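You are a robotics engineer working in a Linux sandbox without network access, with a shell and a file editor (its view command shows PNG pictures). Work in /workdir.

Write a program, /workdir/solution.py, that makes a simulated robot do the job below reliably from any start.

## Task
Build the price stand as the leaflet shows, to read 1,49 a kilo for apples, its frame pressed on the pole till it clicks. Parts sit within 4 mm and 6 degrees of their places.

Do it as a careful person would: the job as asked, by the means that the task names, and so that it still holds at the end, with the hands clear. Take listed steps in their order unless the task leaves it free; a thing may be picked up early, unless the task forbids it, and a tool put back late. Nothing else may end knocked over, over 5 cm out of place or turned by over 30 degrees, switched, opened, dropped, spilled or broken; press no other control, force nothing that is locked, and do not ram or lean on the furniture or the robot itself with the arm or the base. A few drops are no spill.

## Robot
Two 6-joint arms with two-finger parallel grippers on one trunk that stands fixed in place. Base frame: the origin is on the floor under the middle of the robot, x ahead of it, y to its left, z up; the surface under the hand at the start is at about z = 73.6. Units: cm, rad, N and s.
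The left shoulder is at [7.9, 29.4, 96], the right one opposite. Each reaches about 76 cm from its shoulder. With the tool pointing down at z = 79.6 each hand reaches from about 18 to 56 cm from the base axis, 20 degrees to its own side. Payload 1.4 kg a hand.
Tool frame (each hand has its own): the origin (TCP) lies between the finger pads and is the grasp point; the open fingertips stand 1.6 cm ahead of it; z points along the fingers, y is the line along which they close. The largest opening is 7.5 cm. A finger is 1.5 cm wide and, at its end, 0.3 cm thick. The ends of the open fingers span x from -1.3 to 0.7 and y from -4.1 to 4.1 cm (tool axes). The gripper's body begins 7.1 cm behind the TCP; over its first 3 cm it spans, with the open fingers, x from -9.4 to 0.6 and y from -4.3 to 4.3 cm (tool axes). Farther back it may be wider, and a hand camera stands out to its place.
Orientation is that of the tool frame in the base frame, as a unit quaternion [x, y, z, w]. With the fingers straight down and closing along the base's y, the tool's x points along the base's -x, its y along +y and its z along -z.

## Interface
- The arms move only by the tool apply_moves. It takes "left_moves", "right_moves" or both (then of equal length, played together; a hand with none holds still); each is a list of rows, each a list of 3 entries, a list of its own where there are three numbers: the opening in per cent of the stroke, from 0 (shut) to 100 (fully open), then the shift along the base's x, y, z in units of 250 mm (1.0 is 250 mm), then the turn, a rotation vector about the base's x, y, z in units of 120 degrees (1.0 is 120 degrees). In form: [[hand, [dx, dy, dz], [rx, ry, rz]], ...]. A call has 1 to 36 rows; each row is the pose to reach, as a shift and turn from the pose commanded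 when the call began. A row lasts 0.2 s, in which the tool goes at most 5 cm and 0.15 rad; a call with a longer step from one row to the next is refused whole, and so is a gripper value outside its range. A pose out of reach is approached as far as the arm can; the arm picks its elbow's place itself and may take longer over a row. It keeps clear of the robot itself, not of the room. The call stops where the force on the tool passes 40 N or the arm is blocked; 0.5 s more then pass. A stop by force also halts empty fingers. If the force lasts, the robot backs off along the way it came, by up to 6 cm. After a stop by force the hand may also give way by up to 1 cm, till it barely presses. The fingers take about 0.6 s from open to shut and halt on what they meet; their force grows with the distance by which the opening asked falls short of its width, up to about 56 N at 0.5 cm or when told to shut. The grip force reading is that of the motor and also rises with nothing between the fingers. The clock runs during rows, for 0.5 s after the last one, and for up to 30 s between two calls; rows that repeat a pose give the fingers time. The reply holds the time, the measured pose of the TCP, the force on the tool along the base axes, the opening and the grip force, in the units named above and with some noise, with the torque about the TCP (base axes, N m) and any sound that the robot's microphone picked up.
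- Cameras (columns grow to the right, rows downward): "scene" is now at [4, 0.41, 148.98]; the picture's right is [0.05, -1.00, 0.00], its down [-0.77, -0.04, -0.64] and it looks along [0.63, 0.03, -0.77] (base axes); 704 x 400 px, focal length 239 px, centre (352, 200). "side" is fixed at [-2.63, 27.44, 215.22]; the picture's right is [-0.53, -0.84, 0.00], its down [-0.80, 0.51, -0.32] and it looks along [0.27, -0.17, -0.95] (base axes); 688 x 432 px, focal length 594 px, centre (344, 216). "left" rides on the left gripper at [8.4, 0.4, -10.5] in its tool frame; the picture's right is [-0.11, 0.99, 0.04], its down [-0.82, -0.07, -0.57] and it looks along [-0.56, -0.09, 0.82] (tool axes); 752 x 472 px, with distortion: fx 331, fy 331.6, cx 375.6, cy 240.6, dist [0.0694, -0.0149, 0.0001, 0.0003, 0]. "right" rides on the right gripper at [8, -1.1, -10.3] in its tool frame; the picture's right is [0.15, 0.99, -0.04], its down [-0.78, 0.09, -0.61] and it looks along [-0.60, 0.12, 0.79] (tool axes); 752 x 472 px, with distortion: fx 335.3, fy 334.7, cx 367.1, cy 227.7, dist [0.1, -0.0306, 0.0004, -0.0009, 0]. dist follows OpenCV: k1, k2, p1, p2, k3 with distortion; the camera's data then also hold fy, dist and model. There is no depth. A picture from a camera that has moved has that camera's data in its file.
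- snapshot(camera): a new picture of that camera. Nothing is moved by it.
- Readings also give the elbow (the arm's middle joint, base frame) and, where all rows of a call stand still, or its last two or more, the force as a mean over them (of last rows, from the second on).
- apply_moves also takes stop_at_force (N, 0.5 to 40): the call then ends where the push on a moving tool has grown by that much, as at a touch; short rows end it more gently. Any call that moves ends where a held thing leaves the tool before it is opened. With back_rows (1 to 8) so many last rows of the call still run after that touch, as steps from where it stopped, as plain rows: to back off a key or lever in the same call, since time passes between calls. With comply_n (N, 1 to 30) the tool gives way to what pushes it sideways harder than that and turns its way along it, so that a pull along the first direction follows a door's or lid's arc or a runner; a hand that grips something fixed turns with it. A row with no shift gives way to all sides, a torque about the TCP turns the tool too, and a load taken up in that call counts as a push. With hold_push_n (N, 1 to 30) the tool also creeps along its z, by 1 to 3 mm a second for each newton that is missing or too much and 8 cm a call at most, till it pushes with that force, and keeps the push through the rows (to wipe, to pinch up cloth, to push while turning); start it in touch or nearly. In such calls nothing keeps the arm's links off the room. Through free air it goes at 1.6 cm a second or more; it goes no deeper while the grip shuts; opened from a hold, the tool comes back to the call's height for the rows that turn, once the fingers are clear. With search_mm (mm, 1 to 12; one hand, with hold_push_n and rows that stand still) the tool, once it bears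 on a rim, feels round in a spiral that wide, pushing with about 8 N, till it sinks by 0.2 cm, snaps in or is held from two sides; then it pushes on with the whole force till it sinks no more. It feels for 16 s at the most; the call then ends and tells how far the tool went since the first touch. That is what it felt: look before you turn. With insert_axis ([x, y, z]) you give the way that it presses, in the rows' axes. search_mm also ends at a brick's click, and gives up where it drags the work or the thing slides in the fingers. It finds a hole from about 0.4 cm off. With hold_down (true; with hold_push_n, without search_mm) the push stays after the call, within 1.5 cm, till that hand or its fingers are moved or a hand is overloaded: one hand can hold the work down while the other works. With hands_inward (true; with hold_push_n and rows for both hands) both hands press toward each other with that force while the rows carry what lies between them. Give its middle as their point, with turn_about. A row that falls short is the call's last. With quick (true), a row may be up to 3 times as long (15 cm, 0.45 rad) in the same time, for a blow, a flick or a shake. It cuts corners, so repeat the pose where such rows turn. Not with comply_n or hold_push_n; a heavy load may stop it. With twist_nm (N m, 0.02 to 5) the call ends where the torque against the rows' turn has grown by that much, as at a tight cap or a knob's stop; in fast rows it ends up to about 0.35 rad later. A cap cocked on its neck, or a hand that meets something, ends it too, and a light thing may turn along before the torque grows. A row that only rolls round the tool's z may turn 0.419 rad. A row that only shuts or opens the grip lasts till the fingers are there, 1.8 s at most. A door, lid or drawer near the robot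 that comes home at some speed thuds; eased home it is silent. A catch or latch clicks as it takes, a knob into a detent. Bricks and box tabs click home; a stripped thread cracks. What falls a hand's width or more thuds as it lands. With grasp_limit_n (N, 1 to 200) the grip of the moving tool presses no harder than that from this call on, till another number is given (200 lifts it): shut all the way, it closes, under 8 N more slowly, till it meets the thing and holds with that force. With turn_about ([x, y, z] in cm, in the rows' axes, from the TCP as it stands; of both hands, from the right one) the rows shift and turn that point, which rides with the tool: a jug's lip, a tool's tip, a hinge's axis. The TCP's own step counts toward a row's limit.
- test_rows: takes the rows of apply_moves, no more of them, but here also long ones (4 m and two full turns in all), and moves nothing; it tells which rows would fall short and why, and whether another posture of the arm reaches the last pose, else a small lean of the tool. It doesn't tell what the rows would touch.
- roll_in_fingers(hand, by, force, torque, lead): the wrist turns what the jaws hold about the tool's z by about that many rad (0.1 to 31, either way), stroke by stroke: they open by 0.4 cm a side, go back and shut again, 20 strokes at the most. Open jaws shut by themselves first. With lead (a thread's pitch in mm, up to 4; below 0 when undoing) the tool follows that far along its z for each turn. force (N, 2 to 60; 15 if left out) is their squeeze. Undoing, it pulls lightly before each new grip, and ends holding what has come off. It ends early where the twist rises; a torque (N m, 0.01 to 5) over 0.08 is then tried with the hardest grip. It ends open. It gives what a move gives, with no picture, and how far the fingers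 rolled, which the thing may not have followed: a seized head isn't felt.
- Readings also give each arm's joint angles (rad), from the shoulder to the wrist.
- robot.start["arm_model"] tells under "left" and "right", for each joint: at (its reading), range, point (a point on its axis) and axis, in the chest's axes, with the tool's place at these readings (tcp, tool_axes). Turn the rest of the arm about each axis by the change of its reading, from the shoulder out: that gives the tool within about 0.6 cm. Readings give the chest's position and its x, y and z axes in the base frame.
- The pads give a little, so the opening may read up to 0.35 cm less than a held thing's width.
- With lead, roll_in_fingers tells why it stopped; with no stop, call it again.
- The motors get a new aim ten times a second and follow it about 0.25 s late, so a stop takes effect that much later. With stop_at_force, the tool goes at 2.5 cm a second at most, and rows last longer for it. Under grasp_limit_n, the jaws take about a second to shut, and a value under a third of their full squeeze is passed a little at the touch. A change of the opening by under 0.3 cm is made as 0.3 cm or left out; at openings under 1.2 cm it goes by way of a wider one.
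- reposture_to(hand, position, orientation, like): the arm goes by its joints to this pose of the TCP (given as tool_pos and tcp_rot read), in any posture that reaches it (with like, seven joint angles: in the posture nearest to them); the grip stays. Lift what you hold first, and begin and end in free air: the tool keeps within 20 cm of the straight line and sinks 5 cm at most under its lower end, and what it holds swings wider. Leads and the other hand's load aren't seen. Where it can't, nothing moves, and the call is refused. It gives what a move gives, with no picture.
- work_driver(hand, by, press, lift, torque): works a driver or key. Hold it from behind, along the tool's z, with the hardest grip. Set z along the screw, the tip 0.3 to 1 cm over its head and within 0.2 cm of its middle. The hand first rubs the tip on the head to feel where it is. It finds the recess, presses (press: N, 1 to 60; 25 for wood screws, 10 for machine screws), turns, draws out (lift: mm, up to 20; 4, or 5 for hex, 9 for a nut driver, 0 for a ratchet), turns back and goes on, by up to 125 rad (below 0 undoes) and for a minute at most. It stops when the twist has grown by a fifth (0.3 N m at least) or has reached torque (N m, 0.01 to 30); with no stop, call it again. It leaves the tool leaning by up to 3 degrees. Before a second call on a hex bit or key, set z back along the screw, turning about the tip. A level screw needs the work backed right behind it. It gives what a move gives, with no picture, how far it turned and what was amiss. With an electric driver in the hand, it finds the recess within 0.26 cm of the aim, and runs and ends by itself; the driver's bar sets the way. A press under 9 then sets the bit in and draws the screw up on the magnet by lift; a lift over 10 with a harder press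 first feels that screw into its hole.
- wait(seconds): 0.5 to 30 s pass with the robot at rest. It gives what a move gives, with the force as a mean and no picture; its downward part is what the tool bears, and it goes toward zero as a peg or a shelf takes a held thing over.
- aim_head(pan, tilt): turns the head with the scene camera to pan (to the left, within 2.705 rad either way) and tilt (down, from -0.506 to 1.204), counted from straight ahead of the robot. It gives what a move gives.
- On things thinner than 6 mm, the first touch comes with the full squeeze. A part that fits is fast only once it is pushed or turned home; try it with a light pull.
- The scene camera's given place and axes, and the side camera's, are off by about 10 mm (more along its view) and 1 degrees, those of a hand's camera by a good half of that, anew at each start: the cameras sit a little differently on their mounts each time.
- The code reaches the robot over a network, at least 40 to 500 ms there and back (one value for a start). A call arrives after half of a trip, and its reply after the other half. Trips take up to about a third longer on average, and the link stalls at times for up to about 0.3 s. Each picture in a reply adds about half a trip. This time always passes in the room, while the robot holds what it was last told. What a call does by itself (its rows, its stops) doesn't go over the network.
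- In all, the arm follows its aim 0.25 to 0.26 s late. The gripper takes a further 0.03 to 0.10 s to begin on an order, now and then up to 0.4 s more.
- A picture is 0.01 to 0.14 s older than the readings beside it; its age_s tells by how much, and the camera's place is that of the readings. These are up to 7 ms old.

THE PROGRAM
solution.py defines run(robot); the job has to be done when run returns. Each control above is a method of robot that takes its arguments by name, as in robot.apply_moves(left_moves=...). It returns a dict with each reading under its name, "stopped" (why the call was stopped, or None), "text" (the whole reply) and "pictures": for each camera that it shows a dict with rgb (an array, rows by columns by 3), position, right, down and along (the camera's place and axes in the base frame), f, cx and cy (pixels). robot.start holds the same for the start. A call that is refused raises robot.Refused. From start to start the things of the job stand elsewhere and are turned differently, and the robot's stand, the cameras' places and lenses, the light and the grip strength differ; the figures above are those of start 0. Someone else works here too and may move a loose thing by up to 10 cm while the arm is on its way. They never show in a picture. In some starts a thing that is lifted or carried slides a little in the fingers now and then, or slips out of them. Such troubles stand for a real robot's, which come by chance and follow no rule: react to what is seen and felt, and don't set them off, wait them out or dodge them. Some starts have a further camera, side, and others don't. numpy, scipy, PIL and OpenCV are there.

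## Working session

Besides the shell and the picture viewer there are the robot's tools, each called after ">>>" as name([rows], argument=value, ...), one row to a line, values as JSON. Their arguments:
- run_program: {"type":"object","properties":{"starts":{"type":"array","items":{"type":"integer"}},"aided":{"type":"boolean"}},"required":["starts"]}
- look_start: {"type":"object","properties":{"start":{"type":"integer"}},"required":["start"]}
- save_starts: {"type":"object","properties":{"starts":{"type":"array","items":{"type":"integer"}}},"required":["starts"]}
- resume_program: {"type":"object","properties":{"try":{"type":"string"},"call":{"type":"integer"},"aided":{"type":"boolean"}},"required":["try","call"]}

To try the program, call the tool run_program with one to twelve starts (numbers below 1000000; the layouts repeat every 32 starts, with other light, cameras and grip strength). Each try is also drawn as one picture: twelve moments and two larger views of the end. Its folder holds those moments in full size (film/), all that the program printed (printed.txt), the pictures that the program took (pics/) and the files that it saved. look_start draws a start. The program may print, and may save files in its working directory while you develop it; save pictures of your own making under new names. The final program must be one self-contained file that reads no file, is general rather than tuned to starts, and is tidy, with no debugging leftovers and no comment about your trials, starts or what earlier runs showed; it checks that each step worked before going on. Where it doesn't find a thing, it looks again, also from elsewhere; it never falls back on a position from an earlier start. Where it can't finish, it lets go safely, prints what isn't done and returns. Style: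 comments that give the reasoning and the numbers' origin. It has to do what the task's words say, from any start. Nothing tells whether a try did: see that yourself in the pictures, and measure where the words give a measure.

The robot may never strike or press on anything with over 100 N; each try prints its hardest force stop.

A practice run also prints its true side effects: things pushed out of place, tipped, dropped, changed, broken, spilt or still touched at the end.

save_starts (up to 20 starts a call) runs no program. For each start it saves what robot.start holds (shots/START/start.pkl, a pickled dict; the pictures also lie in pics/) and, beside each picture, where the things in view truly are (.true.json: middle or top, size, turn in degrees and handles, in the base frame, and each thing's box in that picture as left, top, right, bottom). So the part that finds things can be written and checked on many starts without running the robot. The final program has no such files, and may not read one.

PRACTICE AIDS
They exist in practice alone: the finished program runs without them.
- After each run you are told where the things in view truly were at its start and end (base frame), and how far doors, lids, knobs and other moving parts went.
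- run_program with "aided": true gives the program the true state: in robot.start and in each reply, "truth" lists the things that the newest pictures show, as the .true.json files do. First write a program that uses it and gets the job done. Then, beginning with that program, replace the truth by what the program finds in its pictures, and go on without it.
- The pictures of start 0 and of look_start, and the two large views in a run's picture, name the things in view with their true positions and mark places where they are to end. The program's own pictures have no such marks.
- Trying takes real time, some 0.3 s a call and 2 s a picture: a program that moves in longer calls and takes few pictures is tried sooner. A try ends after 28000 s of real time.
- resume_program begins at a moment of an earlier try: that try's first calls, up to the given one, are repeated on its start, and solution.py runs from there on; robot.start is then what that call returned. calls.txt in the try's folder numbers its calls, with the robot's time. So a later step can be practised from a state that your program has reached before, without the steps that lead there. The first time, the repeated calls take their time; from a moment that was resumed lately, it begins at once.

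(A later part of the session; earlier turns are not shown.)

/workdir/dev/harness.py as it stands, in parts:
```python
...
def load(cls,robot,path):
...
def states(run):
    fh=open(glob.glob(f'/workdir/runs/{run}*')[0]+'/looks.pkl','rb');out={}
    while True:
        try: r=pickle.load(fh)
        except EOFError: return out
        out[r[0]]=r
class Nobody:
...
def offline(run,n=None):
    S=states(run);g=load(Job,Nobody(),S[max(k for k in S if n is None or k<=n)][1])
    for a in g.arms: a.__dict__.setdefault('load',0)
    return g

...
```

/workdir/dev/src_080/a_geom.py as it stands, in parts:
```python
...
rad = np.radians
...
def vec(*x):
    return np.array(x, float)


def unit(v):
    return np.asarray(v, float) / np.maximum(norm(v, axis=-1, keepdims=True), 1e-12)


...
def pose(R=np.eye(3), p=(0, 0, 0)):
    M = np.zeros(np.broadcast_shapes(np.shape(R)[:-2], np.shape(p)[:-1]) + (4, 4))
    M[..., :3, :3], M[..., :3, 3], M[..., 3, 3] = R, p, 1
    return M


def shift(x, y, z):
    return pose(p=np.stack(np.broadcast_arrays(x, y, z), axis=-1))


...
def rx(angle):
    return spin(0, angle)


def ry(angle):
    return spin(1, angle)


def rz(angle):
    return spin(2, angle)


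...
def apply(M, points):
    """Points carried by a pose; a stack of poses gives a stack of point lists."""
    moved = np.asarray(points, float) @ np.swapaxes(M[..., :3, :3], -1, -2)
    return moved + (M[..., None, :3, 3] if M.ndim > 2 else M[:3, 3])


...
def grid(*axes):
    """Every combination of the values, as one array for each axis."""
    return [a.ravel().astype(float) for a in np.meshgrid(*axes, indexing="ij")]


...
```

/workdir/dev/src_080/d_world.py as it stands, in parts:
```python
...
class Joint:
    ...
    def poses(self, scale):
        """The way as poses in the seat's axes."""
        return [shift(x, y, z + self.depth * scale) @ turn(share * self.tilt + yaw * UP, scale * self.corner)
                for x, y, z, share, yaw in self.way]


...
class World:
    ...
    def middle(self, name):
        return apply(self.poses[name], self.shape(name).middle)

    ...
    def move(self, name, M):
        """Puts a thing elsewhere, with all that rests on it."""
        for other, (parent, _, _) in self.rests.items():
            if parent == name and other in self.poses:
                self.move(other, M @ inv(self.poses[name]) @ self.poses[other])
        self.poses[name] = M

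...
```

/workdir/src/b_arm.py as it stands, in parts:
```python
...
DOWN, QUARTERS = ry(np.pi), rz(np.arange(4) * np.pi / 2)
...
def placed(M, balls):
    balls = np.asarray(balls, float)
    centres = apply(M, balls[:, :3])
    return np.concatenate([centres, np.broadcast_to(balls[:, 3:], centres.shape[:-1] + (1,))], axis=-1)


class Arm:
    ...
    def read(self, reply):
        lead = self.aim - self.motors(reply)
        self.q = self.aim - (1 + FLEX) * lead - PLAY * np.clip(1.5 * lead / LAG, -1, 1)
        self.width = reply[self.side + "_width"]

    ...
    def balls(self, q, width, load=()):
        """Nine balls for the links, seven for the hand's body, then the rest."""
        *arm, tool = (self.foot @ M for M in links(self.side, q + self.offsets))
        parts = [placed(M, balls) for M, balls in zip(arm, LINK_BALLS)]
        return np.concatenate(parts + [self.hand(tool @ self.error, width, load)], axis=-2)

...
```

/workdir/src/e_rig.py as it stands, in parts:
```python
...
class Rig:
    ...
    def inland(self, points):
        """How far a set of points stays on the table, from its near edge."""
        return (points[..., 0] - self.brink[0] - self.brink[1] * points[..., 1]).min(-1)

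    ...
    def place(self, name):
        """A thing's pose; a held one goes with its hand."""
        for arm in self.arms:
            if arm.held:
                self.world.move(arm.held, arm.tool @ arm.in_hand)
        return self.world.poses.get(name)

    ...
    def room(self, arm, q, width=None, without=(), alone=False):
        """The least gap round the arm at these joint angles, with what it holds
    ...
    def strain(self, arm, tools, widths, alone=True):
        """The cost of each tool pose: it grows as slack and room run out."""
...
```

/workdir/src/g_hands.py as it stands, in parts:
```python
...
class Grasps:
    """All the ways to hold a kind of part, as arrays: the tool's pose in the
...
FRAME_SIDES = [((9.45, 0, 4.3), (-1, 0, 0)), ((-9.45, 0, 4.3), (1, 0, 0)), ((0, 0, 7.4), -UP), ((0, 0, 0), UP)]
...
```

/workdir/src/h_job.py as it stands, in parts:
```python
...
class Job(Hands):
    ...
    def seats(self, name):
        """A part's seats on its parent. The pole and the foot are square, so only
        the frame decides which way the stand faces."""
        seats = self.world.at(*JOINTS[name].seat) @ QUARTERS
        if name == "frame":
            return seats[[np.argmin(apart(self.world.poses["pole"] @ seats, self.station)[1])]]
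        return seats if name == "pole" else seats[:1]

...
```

View /workdir/runs/085_start940/film.png

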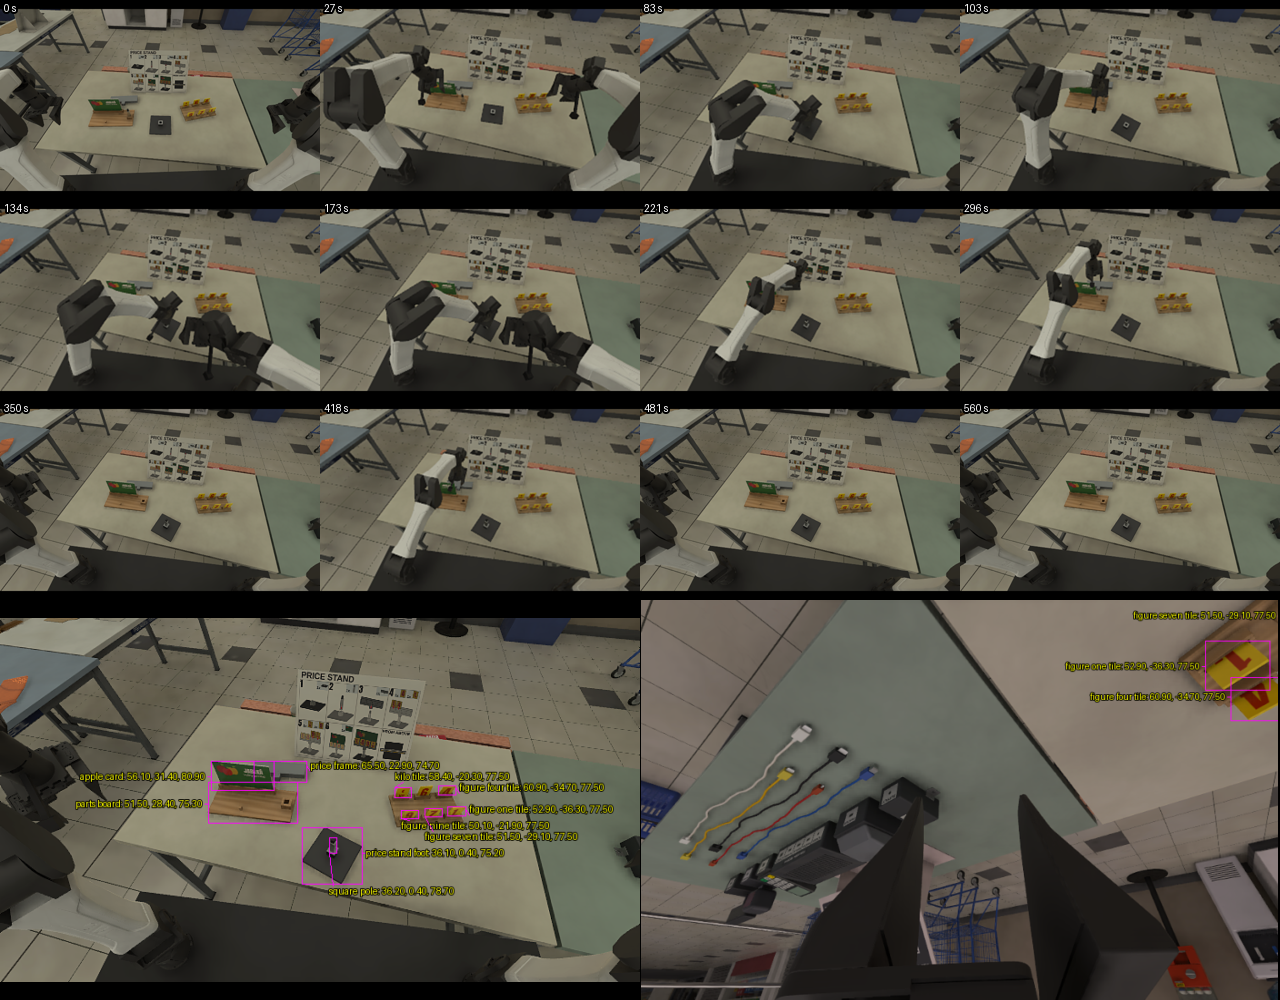

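```bash
cd /workdir; cat dev/replay.py | head; ls runs/085_start940 | grep -v '^k' ; cat > dev/shv.py <<'E'
import sys
exec(open('/workdir/dev/replay.py').read())
def why(g,name='frame'):
    self=g;world=w=g.world;grasps=Grasps(w,name);goals=w.poses['pole']@g.seats(name);part=g.place(name);g.daring=0
    print('frame',w.middle('frame'),'socket',part[:3,3],'card',w.middle('card'),'scale',w.scale, 'leaflet',w.middle('leaflet') if 'leaflet' in w.poses else None)
    yaw, pitch, lean = grid(rad(range(0, 360, 15)), *[rad(range(-40, 41, 10))] * 2)
    for (side, inward), distance in itertools.product(FRAME_SIDES, (4, 8, 12)):
        g.daring=0
        direction = unit(part[:3, :3] @ inward * [1, 1, 0])
        steps = pose(p=np.linspace(0, distance + 2, 4)[:, None] * direction)
        swept = placed(steps @ part, world.balls(name))
        world.move(name, shift(*distance * direction) @ part)
        free = world.room(swept, [name], world.poses).min() > 0.1 and self.inland(swept).min() > 0
        plan = free and self.plan(name, grasps, goals, tries=6)
        tip = apply(part, world.scale * vec(*side)) - 1.5 * direction
        tools = shift(*tip[:2], world.table + 0.8) @ rz(yaw) @ DOWN @ ry(pitch) @ rx(lean) @ shift(0, 0, -1.6)
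        out=[]
        for arm in self.arms if plan else ():
          for g.daring in (0,.5,1):
            strains = []
            for step in steps:
                world.move(name, step @ part)
                strains += [self.strain(arm, shift(0, 0, z) @ step @ tools, 0) for z in (0, 5)]
            out.append((arm.side[0],g.daring,np.isfinite(strains).sum(1).tolist(),int(np.isfinite(np.max(strains,0)).sum())))
        print(direction[:2].round(1),distance,free,plan and (round(plan[0],1),plan[1].side),*out,sep=' ')
    world.move(name,part)
if sys.argv[0].endswith('shv.py'):
  for r in sys.argv[1:]:
    why(load(Job,Nobody(),glob.glob(f'/workdir/runs/{r}/state_before_frame.pkl')[0]))
E
export OMP_NUM_THREADS=1; python3 dev/shv.py 085_start940
```

```text
# offline replay of recorded looks
import glob,json,pickle,sys,time,os
for _f in sorted(glob.glob('/workdir/src/*.py')): exec(compile(open(_f).read(),_f,'exec'))
exec(open('/workdir/dev/harness.py').read());Rig.look=_look
def looks(run):
    d=glob.glob(f'/workdir/runs/{run}*')[0];out={};fh=open(d+'/looks.pkl','rb')
    files=sorted((f for f in glob.glob(d+'/pics/*.png') if not f.split('/')[-1].startswith('000_')),key=lambda f:int(f.split('/')[-1].split('_')[0]))
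    calls=[int(l.split()[0]) for l in open(d+'/calls.txt') if 'snapshot' in l];pic=dict(zip(calls[::-1],files[::-1]))
    while True:
        try: r=pickle.load(fh)
calls.txt
film
film.png
log.txt
looks.pkl
moves.pkl
pics
printed.txt
solution.py
state_before_foot.pkl
state_before_frame.pkl
state_before_pole.pkl
state_before_survey.pkl
state_end.pkl
state_pole.pkl
frame [60.39 22.56 75.62] socket [56.66 22.51 75.5 ] card [56.94 30.94 81.05] scale 1.0071875786178162 leaflet [79.25 -3.13 85.86]
[ 0. -1.] 4 False False
[ 0. -1.] 8 False False
[ 0. -1.] 12 False False
[-0.  1.] 4 False False
[-0.  1.] 8 False False
[-0.  1.] 12 False False
[-1. -0.] 4 False False
[-1. -0.] 8 False False
[-1. -0.] 12 False False
[1. 0.] 4 False False
[1. 0.] 8 False False
[1. 0.] 12 False False
```

```bash
cd /workdir; sed -n 1,185p src/b_arm.py
```

```text
# ------------------------------------------------------------------ the arms
# Link lengths and joint ranges are those of robot.start["arm_model"], counted
# from the upright arm: base turn, shoulder, elbow, wrist pitch, yaw and roll.

SHOULDER = {"left": vec(6, 30, 96), "right": vec(6, -30, 96)}
UPPER, FORE, CRANK = 26.4, np.hypot(6, 24.5), np.arctan2(6, 24.5)
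WRIST, TCP = 7.4, vec(4.4, 0, 16.63)
LOWEST = vec(-2.0, -1.536, CRANK + 0.2, -1.536, -1.536, -2.059)
HIGHEST = vec(2.0, 2.059, 3.054, 1.536, 1.536, 2.059)
STROKE = 7.5
DOWN, QUARTERS = ry(np.pi), rz(np.arange(4) * np.pi / 2)
# Each joint is a spring with dry friction: it rests about LAG short of its aim,
# and cannot step less than STICK. SPRING is its stiffness in N cm per rad.
LAG = vec(0.01, 0.031, 0.021, 0.025, 0.021, 0.016)
STICK = 0.004
SPRING = vec(8000, 8000, 8000, 1000, 1000, 1000)
# The readings are the motors'. By the cameras, a link trails its motor by FLEX of
# the motor's own lag, and by PLAY where gravity doesn't take the backlash up.
FLEX, PLAY = 0.07, vec(0.0025, 0, 0, 0.001, 0.0015, 0.0015)
# What the readings may be off by, at the tool; measured against the cameras.
READING = vec(0.6, 0.6, 0.6, 0.04, 0.04, 0.04)
# Most of that stems from fixed offsets, about this large, of the six joints, the
# tool and the arm's foot. SCATTER is the rest, which changes with the posture.
OFFSETS = np.r_[0.01, 0.01, 0.01, 0.02, 0.02, 0.02, READING / 4, 0.4, 0.4, 0.4]
SCATTER = vec(0.3, 0.3, 0.3, 0.008, 0.008, 0.008)


class Trouble(Exception):
    """A step did not work; the text tells why."""


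def links(side, q):
    """Poses of upper arm, forearm, wrist link and tool."""
    a, b, c, d, e, f = np.moveaxis(q, -1, 0)
    upper = shift(*SHOULDER[side]) @ rz(a) @ shift(2, 0, 0) @ ry(b)
    fore = upper @ shift(0, 0, UPPER) @ ry(c)
    wrist = fore @ shift(-6, 0, 24.5) @ ry(d)
    return upper, fore, wrist, wrist @ shift(0, 0, WRIST) @ rx(e) @ rz(f) @ shift(*TCP)


def forward(side, q):
    return links(side, q)[3]


def inverse(side, M, offsets=0, least_bend=0):
    """Joint angles for a tool pose, and their slack: how far they stay from the
    joints' ends and from the stretched arm, in cm of the tool's way."""
    x, y, z = np.moveaxis(M[..., :3, 3] - M[..., :3, :3] @ TCP - SHOULDER[side], -1, 0)
    a = np.arctan2(y, x)
    N = rz(-a) @ M
    pitch = np.arctan2(N[..., 0, 2], N[..., 2, 2]) % (2 * np.pi)
    out, up = np.hypot(x, y) - 2 - WRIST * np.sin(pitch), z - WRIST * np.cos(pitch)
    bend = np.arccos(np.clip((out ** 2 + up ** 2 - UPPER ** 2 - FORE ** 2) / (2 * UPPER * FORE), -1, np.cos(least_bend)))
    b = np.arctan2(out, up) - np.arctan2(FORE * np.sin(bend), UPPER + FORE * np.cos(bend))
    q = np.stack([a, b, bend + CRANK, pitch - b - bend - CRANK, -np.arcsin(np.clip(N[..., 1, 2], -1, 1)),
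                  np.arctan2(N[..., 1, 0], N[..., 1, 1])], axis=-1) - offsets
    room = 20 * (np.minimum(q - LOWEST, HIGHEST - q) - LAG)
    room[..., 2] = np.minimum(UPPER + FORE - 0.3 - np.hypot(out, up), 20 * (HIGHEST[2] - q[..., 2]))
    return q, room.min(-1)


def friction(q):
    """The shoulder's friction grows with the arm's leverage on it."""
    return vec(1, 0.65 + 0.63 * max(np.sin(q[1]), -0.2), 1, 1, 1, 1)


def finger_corners(width):
    """One finger as two convex pieces, measured in the hand camera's pictures:
    x, thickness behind the pad and z in the tool's axes."""
    waist = [[0.76, 0, -1.4], [0.76, 0.62, -1.4], [-2.9, 0, -1.4], [-2.9, 0.4, -1.4]]
    tip = [[x, y, 1.57] for x in (-0.55, 0.55) for y in (0, 0.28)] + [[-1.8, 0, 0.15], [-1.8, 0.3, 0.15]]
    root = [[0.92, 2.1, -5.1], [0.8, 2.4, -7], [0.8, 0, -7], [-6.6, 0, -7], [-6.6, 1.5, -7]]
    return [np.array(piece + waist) + [0, width / 2, 0] for piece in (tip, root)]


# Balls (x, y, z, radius) that cover the links, sized from the head camera's
# pictures with up to 1 cm to spare. A finger's y counts from its pad.
SHOULDER_BALL = [[2, 0, 0, 5.8]]
LINK_BALLS = [[[0, 0, 13, 5], [0, 0, 20, 5.5]],
              [[-2, 0, 0, 7.5], [-6, 0, 7, 5.5], [-6, 0, 13, 5], [-6, 0, 19, 5]],
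              [[0, 0, 0, 5.5], [0, 0, WRIST, 5], [-4.3, 0, WRIST, 5.2]]]
BODY_BALLS = [[-4.4, 0, -13, 4.5]] + [[x, y, -9.6, 3.2] for x in (-1.8, -7) for y in (-2, 2)]
CAMERA_BALLS = [[8.5, 0, -11.7, 2.7]] + [[x, 0, -12.2, 0.8] for x in (3.7, 0.9, 2.3, 5.1)]      # with its stalk
FINGER_BALLS = [[0.3, 0.1, 1.35, 0.27], [-0.35, 0.1, 1.35, 0.27], [0.3, 0.15, 0.5, 0.35], [-1.1, 0.1, 0.5, 0.35],
                [0.3, 0.25, -0.6, 0.4], [-0.9, 0.2, -0.6, 0.4], [-2, 0.2, -0.6, 0.4],
                [0.3, 0.45, -2, 0.55], [-1.2, 0.4, -2, 0.55], [-2.7, 0.4, -2, 0.55], [-4, 0.5, -2, 0.55],
                [0, 0.8, -3.6, 0.85], [-1.7, 0.7, -3.6, 0.85], [-3.5, 0.6, -3.6, 0.85], [-5.5, 0.8, -3.6, 0.85],
                [-0.4, 1.3, -5.7, 1.3], [-2.8, 1.2, -5.7, 1.3], [-5, 1.1, -5.7, 1.3], [-7.5, 1.1, -5.7, 1.2],
                [-0.8, 1.2, -8, 1.7], [-4.2, 1.2, -8, 1.7], [-7.5, 1.2, -8, 1.7]]


def placed(M, balls):
    balls = np.asarray(balls, float)
    centres = apply(M, balls[:, :3])
    return np.concatenate([centres, np.broadcast_to(balls[:, 3:], centres.shape[:-1] + (1,))], axis=-1)


class Arm:
    """One arm: what it was told, where it reads to be and where it truly is."""

    def __init__(self, robot, side):
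        self.robot, self.side = robot, side
        self.aim, self.opening = self.motors(robot.start), STROKE
        self.read(robot.start)
        self.lag = np.array([-LAG, LAG])    # for moving down and up; learned as it goes
        self.mount = self.given_mount = inv(forward(side, self.q)) @ camera_pose(robot.start["pictures"][side])
        self.forget()
        self.held, self.in_hand = None, None    # a part's name, and its pose in the tool's axes
        self.grasp = None                   # the tool's planned pose in that part's axes
        self.firm = None                    # the opening at which it was gripped
        self.load = 0                       # that part's weight, N
        self.setbacks = 0                   # the troubles since it was gripped
        self.view = None                    # its camera's last picture
        self.other = None                   # the other arm
        self.heard = ""                     # the sounds during its moves since the last grasp

    def forget(self):
        """Takes the readings for true again."""
        self.foot, self.offsets = np.eye(4), np.zeros(6)
        self.error = self.usual = np.eye(4)     # the tool's own offset, in this posture and on the whole
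        self.checked = None                     # the read pose at which the true one was last seen
        self.sightings = []                     # joint angles, and what they told of the offsets

    def snapshot(self):
        self.view = View(self.robot.snapshot(camera=self.side)["pictures"][self.side])
        return self.view

    def motors(self, reply):
        R = Rotation.from_quat(reply[self.side + "_tcp_rot"]).as_matrix()
        return inverse(self.side, pose(R, reply[self.side + "_tool_pos"]))[0]

    def read(self, reply):
        lead = self.aim - self.motors(reply)
        self.q = self.aim - (1 + FLEX) * lead - PLAY * np.clip(1.5 * lead / LAG, -1, 1)
        self.width = reply[self.side + "_width"]

    def true(self, q):
        return self.foot @ forward(self.side, q + self.offsets) @ self.error

    @property
    def tool(self):
        return self.true(self.q)

    @property
    def camera(self):
        return self.tool @ self.mount

    @property
    def doubt(self):
        """How much of the readings' error may be new since it was last seen."""
        if self.checked is None:
            return 2.0      # at first the things' places are as unsure
        distance, angle = apart(self.checked, forward(self.side, self.q))
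        return min(0.2 + distance / 25 + angle / 0.8, 1.0)

    def seen_at(self, camera, checked):
        """Notes where pictures put the hand's camera. If that was checked against
        other things, the fixed offsets are fitted anew to all postures so far."""
        tool, read = camera @ inv(self.mount), forward(self.side, self.q)
        if checked:
            joints = twist(inv(read) @ forward(self.side, self.q + 1e-4 * np.eye(6))).T / 1e-4
            rows = np.c_[np.c_[joints, np.eye(6), adjoint(inv(read))[:, :3]] * OFFSETS, twist(inv(read) @ tool)]
            self.sightings = [s for s in self.sightings if norm(s[0] - self.q) > 0.3] + [(self.q, rows / SCATTER[:, None])]
            rows = np.vstack([rows for _, rows in self.sightings] + [np.eye(15, 16)])
            fitted = OFFSETS * np.linalg.lstsq(rows[:, :-1], rows[:, -1], rcond=None)[0]
            self.offsets, self.usual, self.foot, self.checked = fitted[:6], untwist(fitted[6:12]), shift(*fitted[12:]), read
        self.error = inv(self.foot @ forward(self.side, self.q + self.offsets)) @ tool

    def squared(self):
        """The held part's pose in the tool, put flat between the pads."""
        off = inv(self.in_hand @ self.grasp)
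        return inv(self.grasp @ shift(off[0, 3], 0, off[2, 3]) @ ry(np.arctan2(off[0, 2], off[2, 2])))

    def joints(self, tool):
        """The elbow stays a little bent, so the tool falls short of a pose too far out."""
        return inverse(self.side, inv(self.foot) @ tool @ inv(self.error), self.offsets, (LOWEST + LAG + self.offsets)[2] - CRANK)

    def hand(self, tool, width, load=()):
        """The hand's balls at a tool pose, with those of a load in the tool's axes."""
        parts = [placed(tool, [*BODY_BALLS, *CAMERA_BALLS, *load])]
        parts += [placed(tool @ shift(0, s * width / 2, 0), np.array(FINGER_BALLS) * [1, s, 1, 1]) for s in (1, -1)]
        return np.concatenate(parts, axis=-2)

    def balls(self, q, width, load=()):
        """Nine balls for the links, seven for the hand's body, then the rest."""
```

```bash
cd /workdir; export OMP_NUM_THREADS=1; cat > /tmp/a.py <<'E'
exec(open('/workdir/dev/shv.py').read())
S=states('085_start940');print(list(S))
for n in S:
    g=load(Job,Nobody(),S[n][1]);w=g.world
    if 'frame' in w.poses: print(n,w.middle('frame'),w.poses['frame'][:3,3],w.poses['frame'][:3,1],w.middle('card'),w.middle('board'),w.table, w.room(w.balls('frame',w.poses['frame']),['frame'],w.poses))
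why(offline('085_start940',76))
E
python3 /tmp/a.py; dev/lg.sh 085_start940 0 12 250; sed -n 215,322p src/h_job.py
```

```text
[7, 9, 12, 14, 17, 21, 23, 30, 32, 34, 36, 42, 45, 48, 57, 65, 73, 75, 81, 83, 89, 91, 98, 103, 105, 108, 114, 117, 122, 128, 132]
7 [66.87 22.49 75.18] [63.1 22.5 75.2] [0.01 0.01 1.  ] [57.54 31.28 81.28] [53.03 28.37 75.61] 73.90012130051858 2.7920455932617188
9 [66.87 22.49 75.18] [63.1 22.5 75.2] [0.01 0.01 1.  ] [57.4  31.27 81.29] [52.9  28.36 75.61] 73.90012130051858 2.7920455932617188
12 [65.82 22.36 75.01] [62.1  22.38 75.02] [0.   0.01 1.  ] [56.73 30.94 81.09] [52.12 28.   75.54] 73.85985909129028 4.095947742462158
14 [65.82 22.36 75.01] [62.1  22.38 75.02] [0.   0.01 1.  ] [56.73 30.94 81.09] [52.12 28.   75.54] 73.85985909129028 4.095947742462158
17 [65.82 22.36 75.01] [62.1  22.38 75.02] [0.   0.01 1.  ] [56.73 30.94 81.09] [52.12 28.   75.54] 73.85985909129028 4.095947742462158
21 [65.82 22.36 75.01] [62.1  22.38 75.02] [0.   0.01 1.  ] [56.73 30.94 81.09] [52.12 28.   75.54] 73.85985909129028 4.095947742462158
23 [65.82 22.36 75.01] [62.1  22.38 75.02] [0.   0.01 1.  ] [56.73 30.94 81.09] [52.12 28.   75.54] 73.85985909129028 4.095947742462158
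30 [65.82 22.36 75.01] [62.1  22.38 75.02] [0.   0.01 1.  ] [56.73 30.94 81.09] [52.12 28.   75.54] 73.85985909129028 4.095947742462158
32 [65.82 22.36 75.01] [62.1  22.38 75.02] [0.   0.01 1.  ] [56.73 30.94 81.09] [52.12 28.   75.54] 73.85985909129028 4.095947742462158
34 [65.82 22.36 75.01] [62.1  22.38 75.02] [0.   0.01 1.  ] [56.61 30.89 81.09] [52.   27.99 75.55] 73.85985909129028 4.215080738067627
36 [65.82 22.36 75.01] [62.1  22.38 75.02] [0.   0.01 1.  ] [56.35 30.89 81.08] [51.8  28.05 75.55] 73.85985909129028 4.401573657989502
42 [65.82 22.36 75.01] [62.1  22.38 75.02] [0.   0.01 1.  ] [56.63 30.93 81.06] [51.77 28.04 75.55] 73.85985909129028 4.410660743713379
45 [65.82 22.36 75.01] [62.1  22.38 75.02] [0.   0.01 1.  ] [56.87 31.05 81.05] [51.99 28.09 75.55] 73.85985909129028 4.204407215118408
48 [65.82 22.36 75.01] [62.1  22.38 75.02] [0.   0.01 1.  ] [56.87 31.05 81.05] [51.99 28.09 75.55] 73.85985909129028 4.204407215118408
57 [65.82 22.36 75.01] [62.1  22.38 75.02] [0.   0.01 1.  ] [56.87 31.05 81.05] [51.99 28.09 75.55] 73.85985909129028 4.204407215118408
65 [65.82 22.36 75.01] [62.1  22.38 75.02] [0.   0.01 1.  ] [56.87 31.05 81.05] [51.99 28.09 75.55] 73.85985909129028 4.204407215118408
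73 [65.82 22.26 75.04] [62.09 22.28 75.07] [0.01 0.01 1.  ] [56.96 31.02 81.07] [52.06 28.06 75.58] 73.85985909129028 4.148949146270752
75 [65.98 22.32 75.16] [62.25 22.29 75.11] [-0.01 -0.    1.  ] [56.94 31.01 81.05] [52.07 28.04 75.55] 73.85985909129028 4.247659683227539
81 [65.83 22.21 75.03] [62.1  22.22 75.06] [0.01 0.01 1.  ] [56.9  31.01 81.12] [52.1  28.06 75.54] 73.85985909129028 4.0859150886535645
83 [66.07 22.22 75.18] [62.35 22.19 75.1 ] [-0.02 -0.01  1.  ] [57.03 30.97 81.05] [52.15 28.   75.55] 73.85985909129028 4.168722152709961
89 [65.8  22.27 75.11] [62.08 22.27 75.13] [0.01 0.01 1.  ] [56.96 31.01 81.07] [52.07 28.06 75.56] 73.85985909129028 4.125107288360596
91 [65.8  22.27 75.11] [62.08 22.27 75.13] [0.01 0.01 1.  ] [56.97 30.97 81.05] [52.09 28.02 75.55] 73.85985909129028 4.092804431915283
98 [65.8  22.24 75.05] [62.08 22.21 75.08] [0.01 0.   1.  ] [56.89 31.02 81.11] [52.06 28.05 75.56] 73.85985909129028 4.1081318855285645
103 [65.84 22.3  75.03] [62.11 22.33 75.04] [0.01 0.02 1.  ] [56.91 31.01 81.12] [52.12 28.06 75.52] 73.85985909129028 4.07816743850708
105 [65.84 22.3  75.03] [62.11 22.33 75.04] [0.01 0.02 1.  ] [56.98 30.95 81.05] [52.11 27.97 75.54] 73.85985909129028 4.081470966339111
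108 [65.88 22.25 74.95] [62.16 22.2  74.9 ] [-0.01 -0.    1.  ] [56.89 30.86 81.05] [51.99 27.93 75.55] 73.85985909129028 4.208677768707275
114 [65.81 22.19 75.08] [62.09 22.2  75.09] [0.01 0.01 1.  ] [56.93 31.02 81.12] [52.14 28.07 75.52] 73.85985909129028 4.0351643562316895
117 [60.34 22.6  75.88] [56.62 22.6  75.74] [-0.04  0.01  1.  ] [57.06 31.03 81.05] [52.18 28.07 75.55] 73.85985909129028 -0.20000000298023224
122 [65.86 22.32 75.01] [62.13 22.3  75.03] [0.01 0.   1.  ] [57.   31.02 81.06] [52.09 28.07 75.56] 73.85985909129028 4.152836322784424
128 [65.73 22.2  75.14] [62.   22.2  75.16] [0.01 0.01 1.  ] [56.9  31.02 81.12] [52.09 28.05 75.55] 73.85985909129028 4.013634204864502
132 [60.62 11.44 75.68] [56.9  11.31 75.56] [-0.03 -0.05  1.  ] [56.99 30.85 81.06] [52.14 27.83 75.55] 73.85985909129028 0.5894217491149902
frame [65.98 22.32 75.16] socket [62.25 22.29 75.11] card [56.94 31.01 81.05] scale 1.0071875786178162 leaflet [79.25 -3.13 85.86]
[ 0. -1.] 4 True (np.float64(12.4), 'left') ('l', 0, [3, 88, 2, 76, 3, 88, 8, 93], 0) ('l', 0.5, [11, 114, 8, 106, 12, 113, 17, 127], 3) ('l', 1, [21, 140, 15, 138, 18, 143, 21, 152], 7) ('r', 0, [0, 0, 0, 0, 0, 0, 0, 0], 0) ('r', 0.5, [0, 0, 0, 0, 0, 0, 0, 0], 0) ('r', 1, [0, 0, 0, 0, 0, 0, 0, 0], 0)
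[ 0. -1.] 8 True (np.float64(11.8), 'left') ('l', 0, [3, 88, 3, 83, 10, 95, 23, 123], 0) ('l', 0.5, [11, 114, 11, 109, 18, 129, 30, 155], 3) ('l', 1, [21, 140, 18, 137, 24, 156, 36, 178], 7) ('r', 0, [0, 0, 0, 0, 0, 0, 0, 0], 0) ('r', 0.5, [0, 0, 0, 0, 0, 0, 0, 0], 0) ('r', 1, [0, 0, 0, 0, 0, 0, 0, 0], 0)
[ 0. -1.] 12 True (np.float64(11.8), 'left') ('l', 0, [3, 88, 4, 91, 17, 119, 40, 149], 0) ('l', 0.5, [11, 114, 14, 121, 23, 147, 50, 172], 3) ('l', 1, [21, 140, 19, 143, 28, 177, 59, 193], 7) ('r', 0, [0, 0, 0, 0, 0, 0, 0, 0], 0) ('r', 0.5, [0, 0, 0, 0, 0, 0, 0, 0], 0) ('r', 1, [0, 0, 0, 0, 0, 0, 0, 0], 0)
[-0.  1.] 4 True None
[-0.  1.] 8 True None
[-0.  1.] 12 True None
[-1. -0.] 4 False False
[-1. -0.] 8 False False
[-1. -0.] 12 False False
[1. 0.] 4 False False
[1. 0.] 8 False False
[1. 0.] 12 False False
===== survey
 mv[1] l travel 13.1 miss [0.0 -0.1 -0.2] F [1.9, 1.2, 1.5]
 mv[2] r travel 9.6 miss [-0.0 -0.0 -0.2] F [1.6, -1.1, 2.2]
calibrated [0.9 0.9] [0.0 0. -0. 0. -0.0 0.0]
calibrated [0.9 0.8] [-0.0 -0.0 -0. -0.0 0.0 -0.0]
 seek[6] foot scene True 0.4s table
 seek[6] foot scene True 0.3s table
 seek[6] board scene True 0.8s table
 seek[6] board scene True 0.6s table
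 seek[6] rack scene True 0.9s table
 seek[6] rack scene True 2.3s table
 seek[6] leaflet scene True 1.5s table
 seek[6] frame scene True 2.0s table
 mv[7] l travel 32.3 miss [-0.0 -0.0 0.0] F [0.0, 0.4, 1.4]
 look[8] l S[0.7] board:0.7 dl[-1.0 0.0 0.5 2.7 3.9 -1.2] d_board[0.0 -0.1 0. 0.0 0. 0.0]
 mv[9] r travel 31.1 miss [-0.1 0.0 -0.2] F [0.5, -0.9, 1.0]
 look[10] r S[0.6] rack:0.6 dr[-0.2 0.1 -0.8 -0.3 -3.0 -3.3] d_rack[-0. 0.0 0. -0.0 0.0 -0.2]
 seek[10] leaflet scene True 2.5s table
 seek[10] frame scene True 3.8s table
 seek[10] card left True 2.5s board
 seek[10] pole left True 2.2s board
 seek[10] tile 1 right True 1.9s rack
 seek[10] tile 2 right True 2.1s rack
 seek[10] tile 3 right True 2.2s rack
 seek[10] tile 4 right True 1.7s rack
 seek[10] tile 5 right True 2.0s rack
 seek[10] tile 6 right True 1.8s rack
 figure card left apples
 figure tile 1 right nine
 figure tile 2 right seven
 figure tile 3 right one
 figure tile 4 right kilo
 figure tile 5 right six
 figure tile 6 right four
===== foot
 mv[11] r travel 31.1 miss [-0.0 0.1 -0.3] F [-0.6, 0.1, -2.3]
 mv[12] l travel 32.8 miss [-0. -0.0 -0.2] F [-1.1, 2.9, -0.3]
            except Trouble as trouble:
                print("Check:", trouble)
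                amiss[name] = label
        return amiss

    def withdraw(self):
        """Takes both arms away from the things, an empty hand along its fingers
        and a full one upward, and notes where a part has left its hand."""
        def feel(arm):
            if arm.held:
                arm.send([arm.aim])     # the fingers go on shutting
                if arm.width < 0.6 * arm.firm - 0.02:
                    self.world.settle(arm.held, self.world.level(self.place(arm.held)))
                    arm.held, arm.load = None, 0

        def clear(arm):
            if self.room(arm, arm.q) < 2:
                arm.trace([shift(0, 0, 5) @ arm.tool if arm.held else arm.tool @ BACK], 0.6)

        def rest(arm):
            self.park(arm)
            arm.opening = 0 if arm.held else STROKE     # shut, the fingers hide more from the camera

        for arm in self.arms:
            feel(arm)
        # Twice, since one arm may be in the other's way.
        for arm, move in itertools.product(2 * sorted(self.arms, key=lambda arm: bool(arm.held)), (clear, rest)):
            try:
                move(arm)
            except Trouble:
                feel(arm)

    def recover(self, name):
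        """After a trouble: stands back and sees where things are now. Tells whether
        the part is in its place after all."""
        self.choice, self.failures = [], self.failures + self.choice
        self.withdraw()
        arm = self.holder(name)
        if arm and name != "card":      # that one would fall flat, and can't be picked up then
            arm.setbacks += 1
            if arm.setbacks > 2:        # most likely it isn't held as it should be
                self.put_down(arm)
        views = self.overview()
        for plate in PLATES:
            if not self.holder(plate):
                self.seek(views, "scene", plate, 14) or self.seek(views, "scene", plate, *ANYWHERE)
        if self.holder(name) or name in ("foot", "check"):
            return False
        amiss = {name: None} if self.world.rests[name][2] is None else self.inspect([name])
        if amiss and amiss[name] != "back":
            self.seek(views, "scene", name, 25)
            self.find(name, self.world.middle(name))
        return not amiss

    def put_down(self, arm):
        """Leaves what a hand holds on a free spot of the table, as low as it can."""
        world, name = self.world, arm.held
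        x, y, yaw, pitch = grid(range(30, 56, 4), range(-44, 45, 4), rad(range(0, 360, 45)), rad([-45, 0, 45]))
        tools = shift(x, y, 0) @ rz(yaw) @ DOWN @ ry(pitch)
        tools = tools[self.inland(placed(tools, world.balls(name, arm.in_hand))) > 10]      # it may topple and roll
        heights = placed(tools, world.balls(name, arm.in_hand))[..., 2]
        tools[:, 2, 3] = world.table + 4 - np.minimum(heights.min(1), -2)
        q, slack = arm.joints(tools)
        i = np.argmax(np.minimum(np.minimum(self.room(arm, q), slack), 2.5) - 0.1 * np.ptp(heights, axis=1))
        self.go(arm, q[i])
        arm.trace([shift(0, 0, -4) @ tools[i]], 0.5)
        world.settle(name, self.place(name))
        self.release(arm, 3)
        self.park(arm)

    def step(self, name, attempt):
        """Does one step. Gives the steps that turn out to need doing again."""
        self.daring = 0.5 * min(attempt, 2)
        if name == "survey":
            self.withdraw()
            self.survey(attempt)
        elif attempt and self.recover(name):
            pass
        elif name == "foot":
            self.place_foot()
        elif name == "check":
            self.withdraw()
            amiss = list(self.inspect(list(JOINTS)[3:]))
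            return amiss + ["check"] * bool(amiss)
        else:
            self.insert(name)
        return []

    def build(self):
        steps, attempts = ["survey", *JOINTS, "check"], collections.Counter()
        while steps and attempts[steps[0]] < 9:
            name = steps[0]
            self.note("=====", name)
            try:
                steps = self.step(name, attempts[name]) + steps[1:]
            except (Trouble, self.robot.Refused) as trouble:
                print(f"Trouble with the {name}: {trouble}")
            attempts[name] += 1
        print("Not done: " + ", ".join(steps) if steps else "The price stand is built.")
        for arm in self.arms:
            with contextlib.suppress(Trouble, self.robot.Refused):
                self.withdraw()
                if arm.held:
                    self.put_down(arm)


def run(robot):
    Job(robot).build()
```

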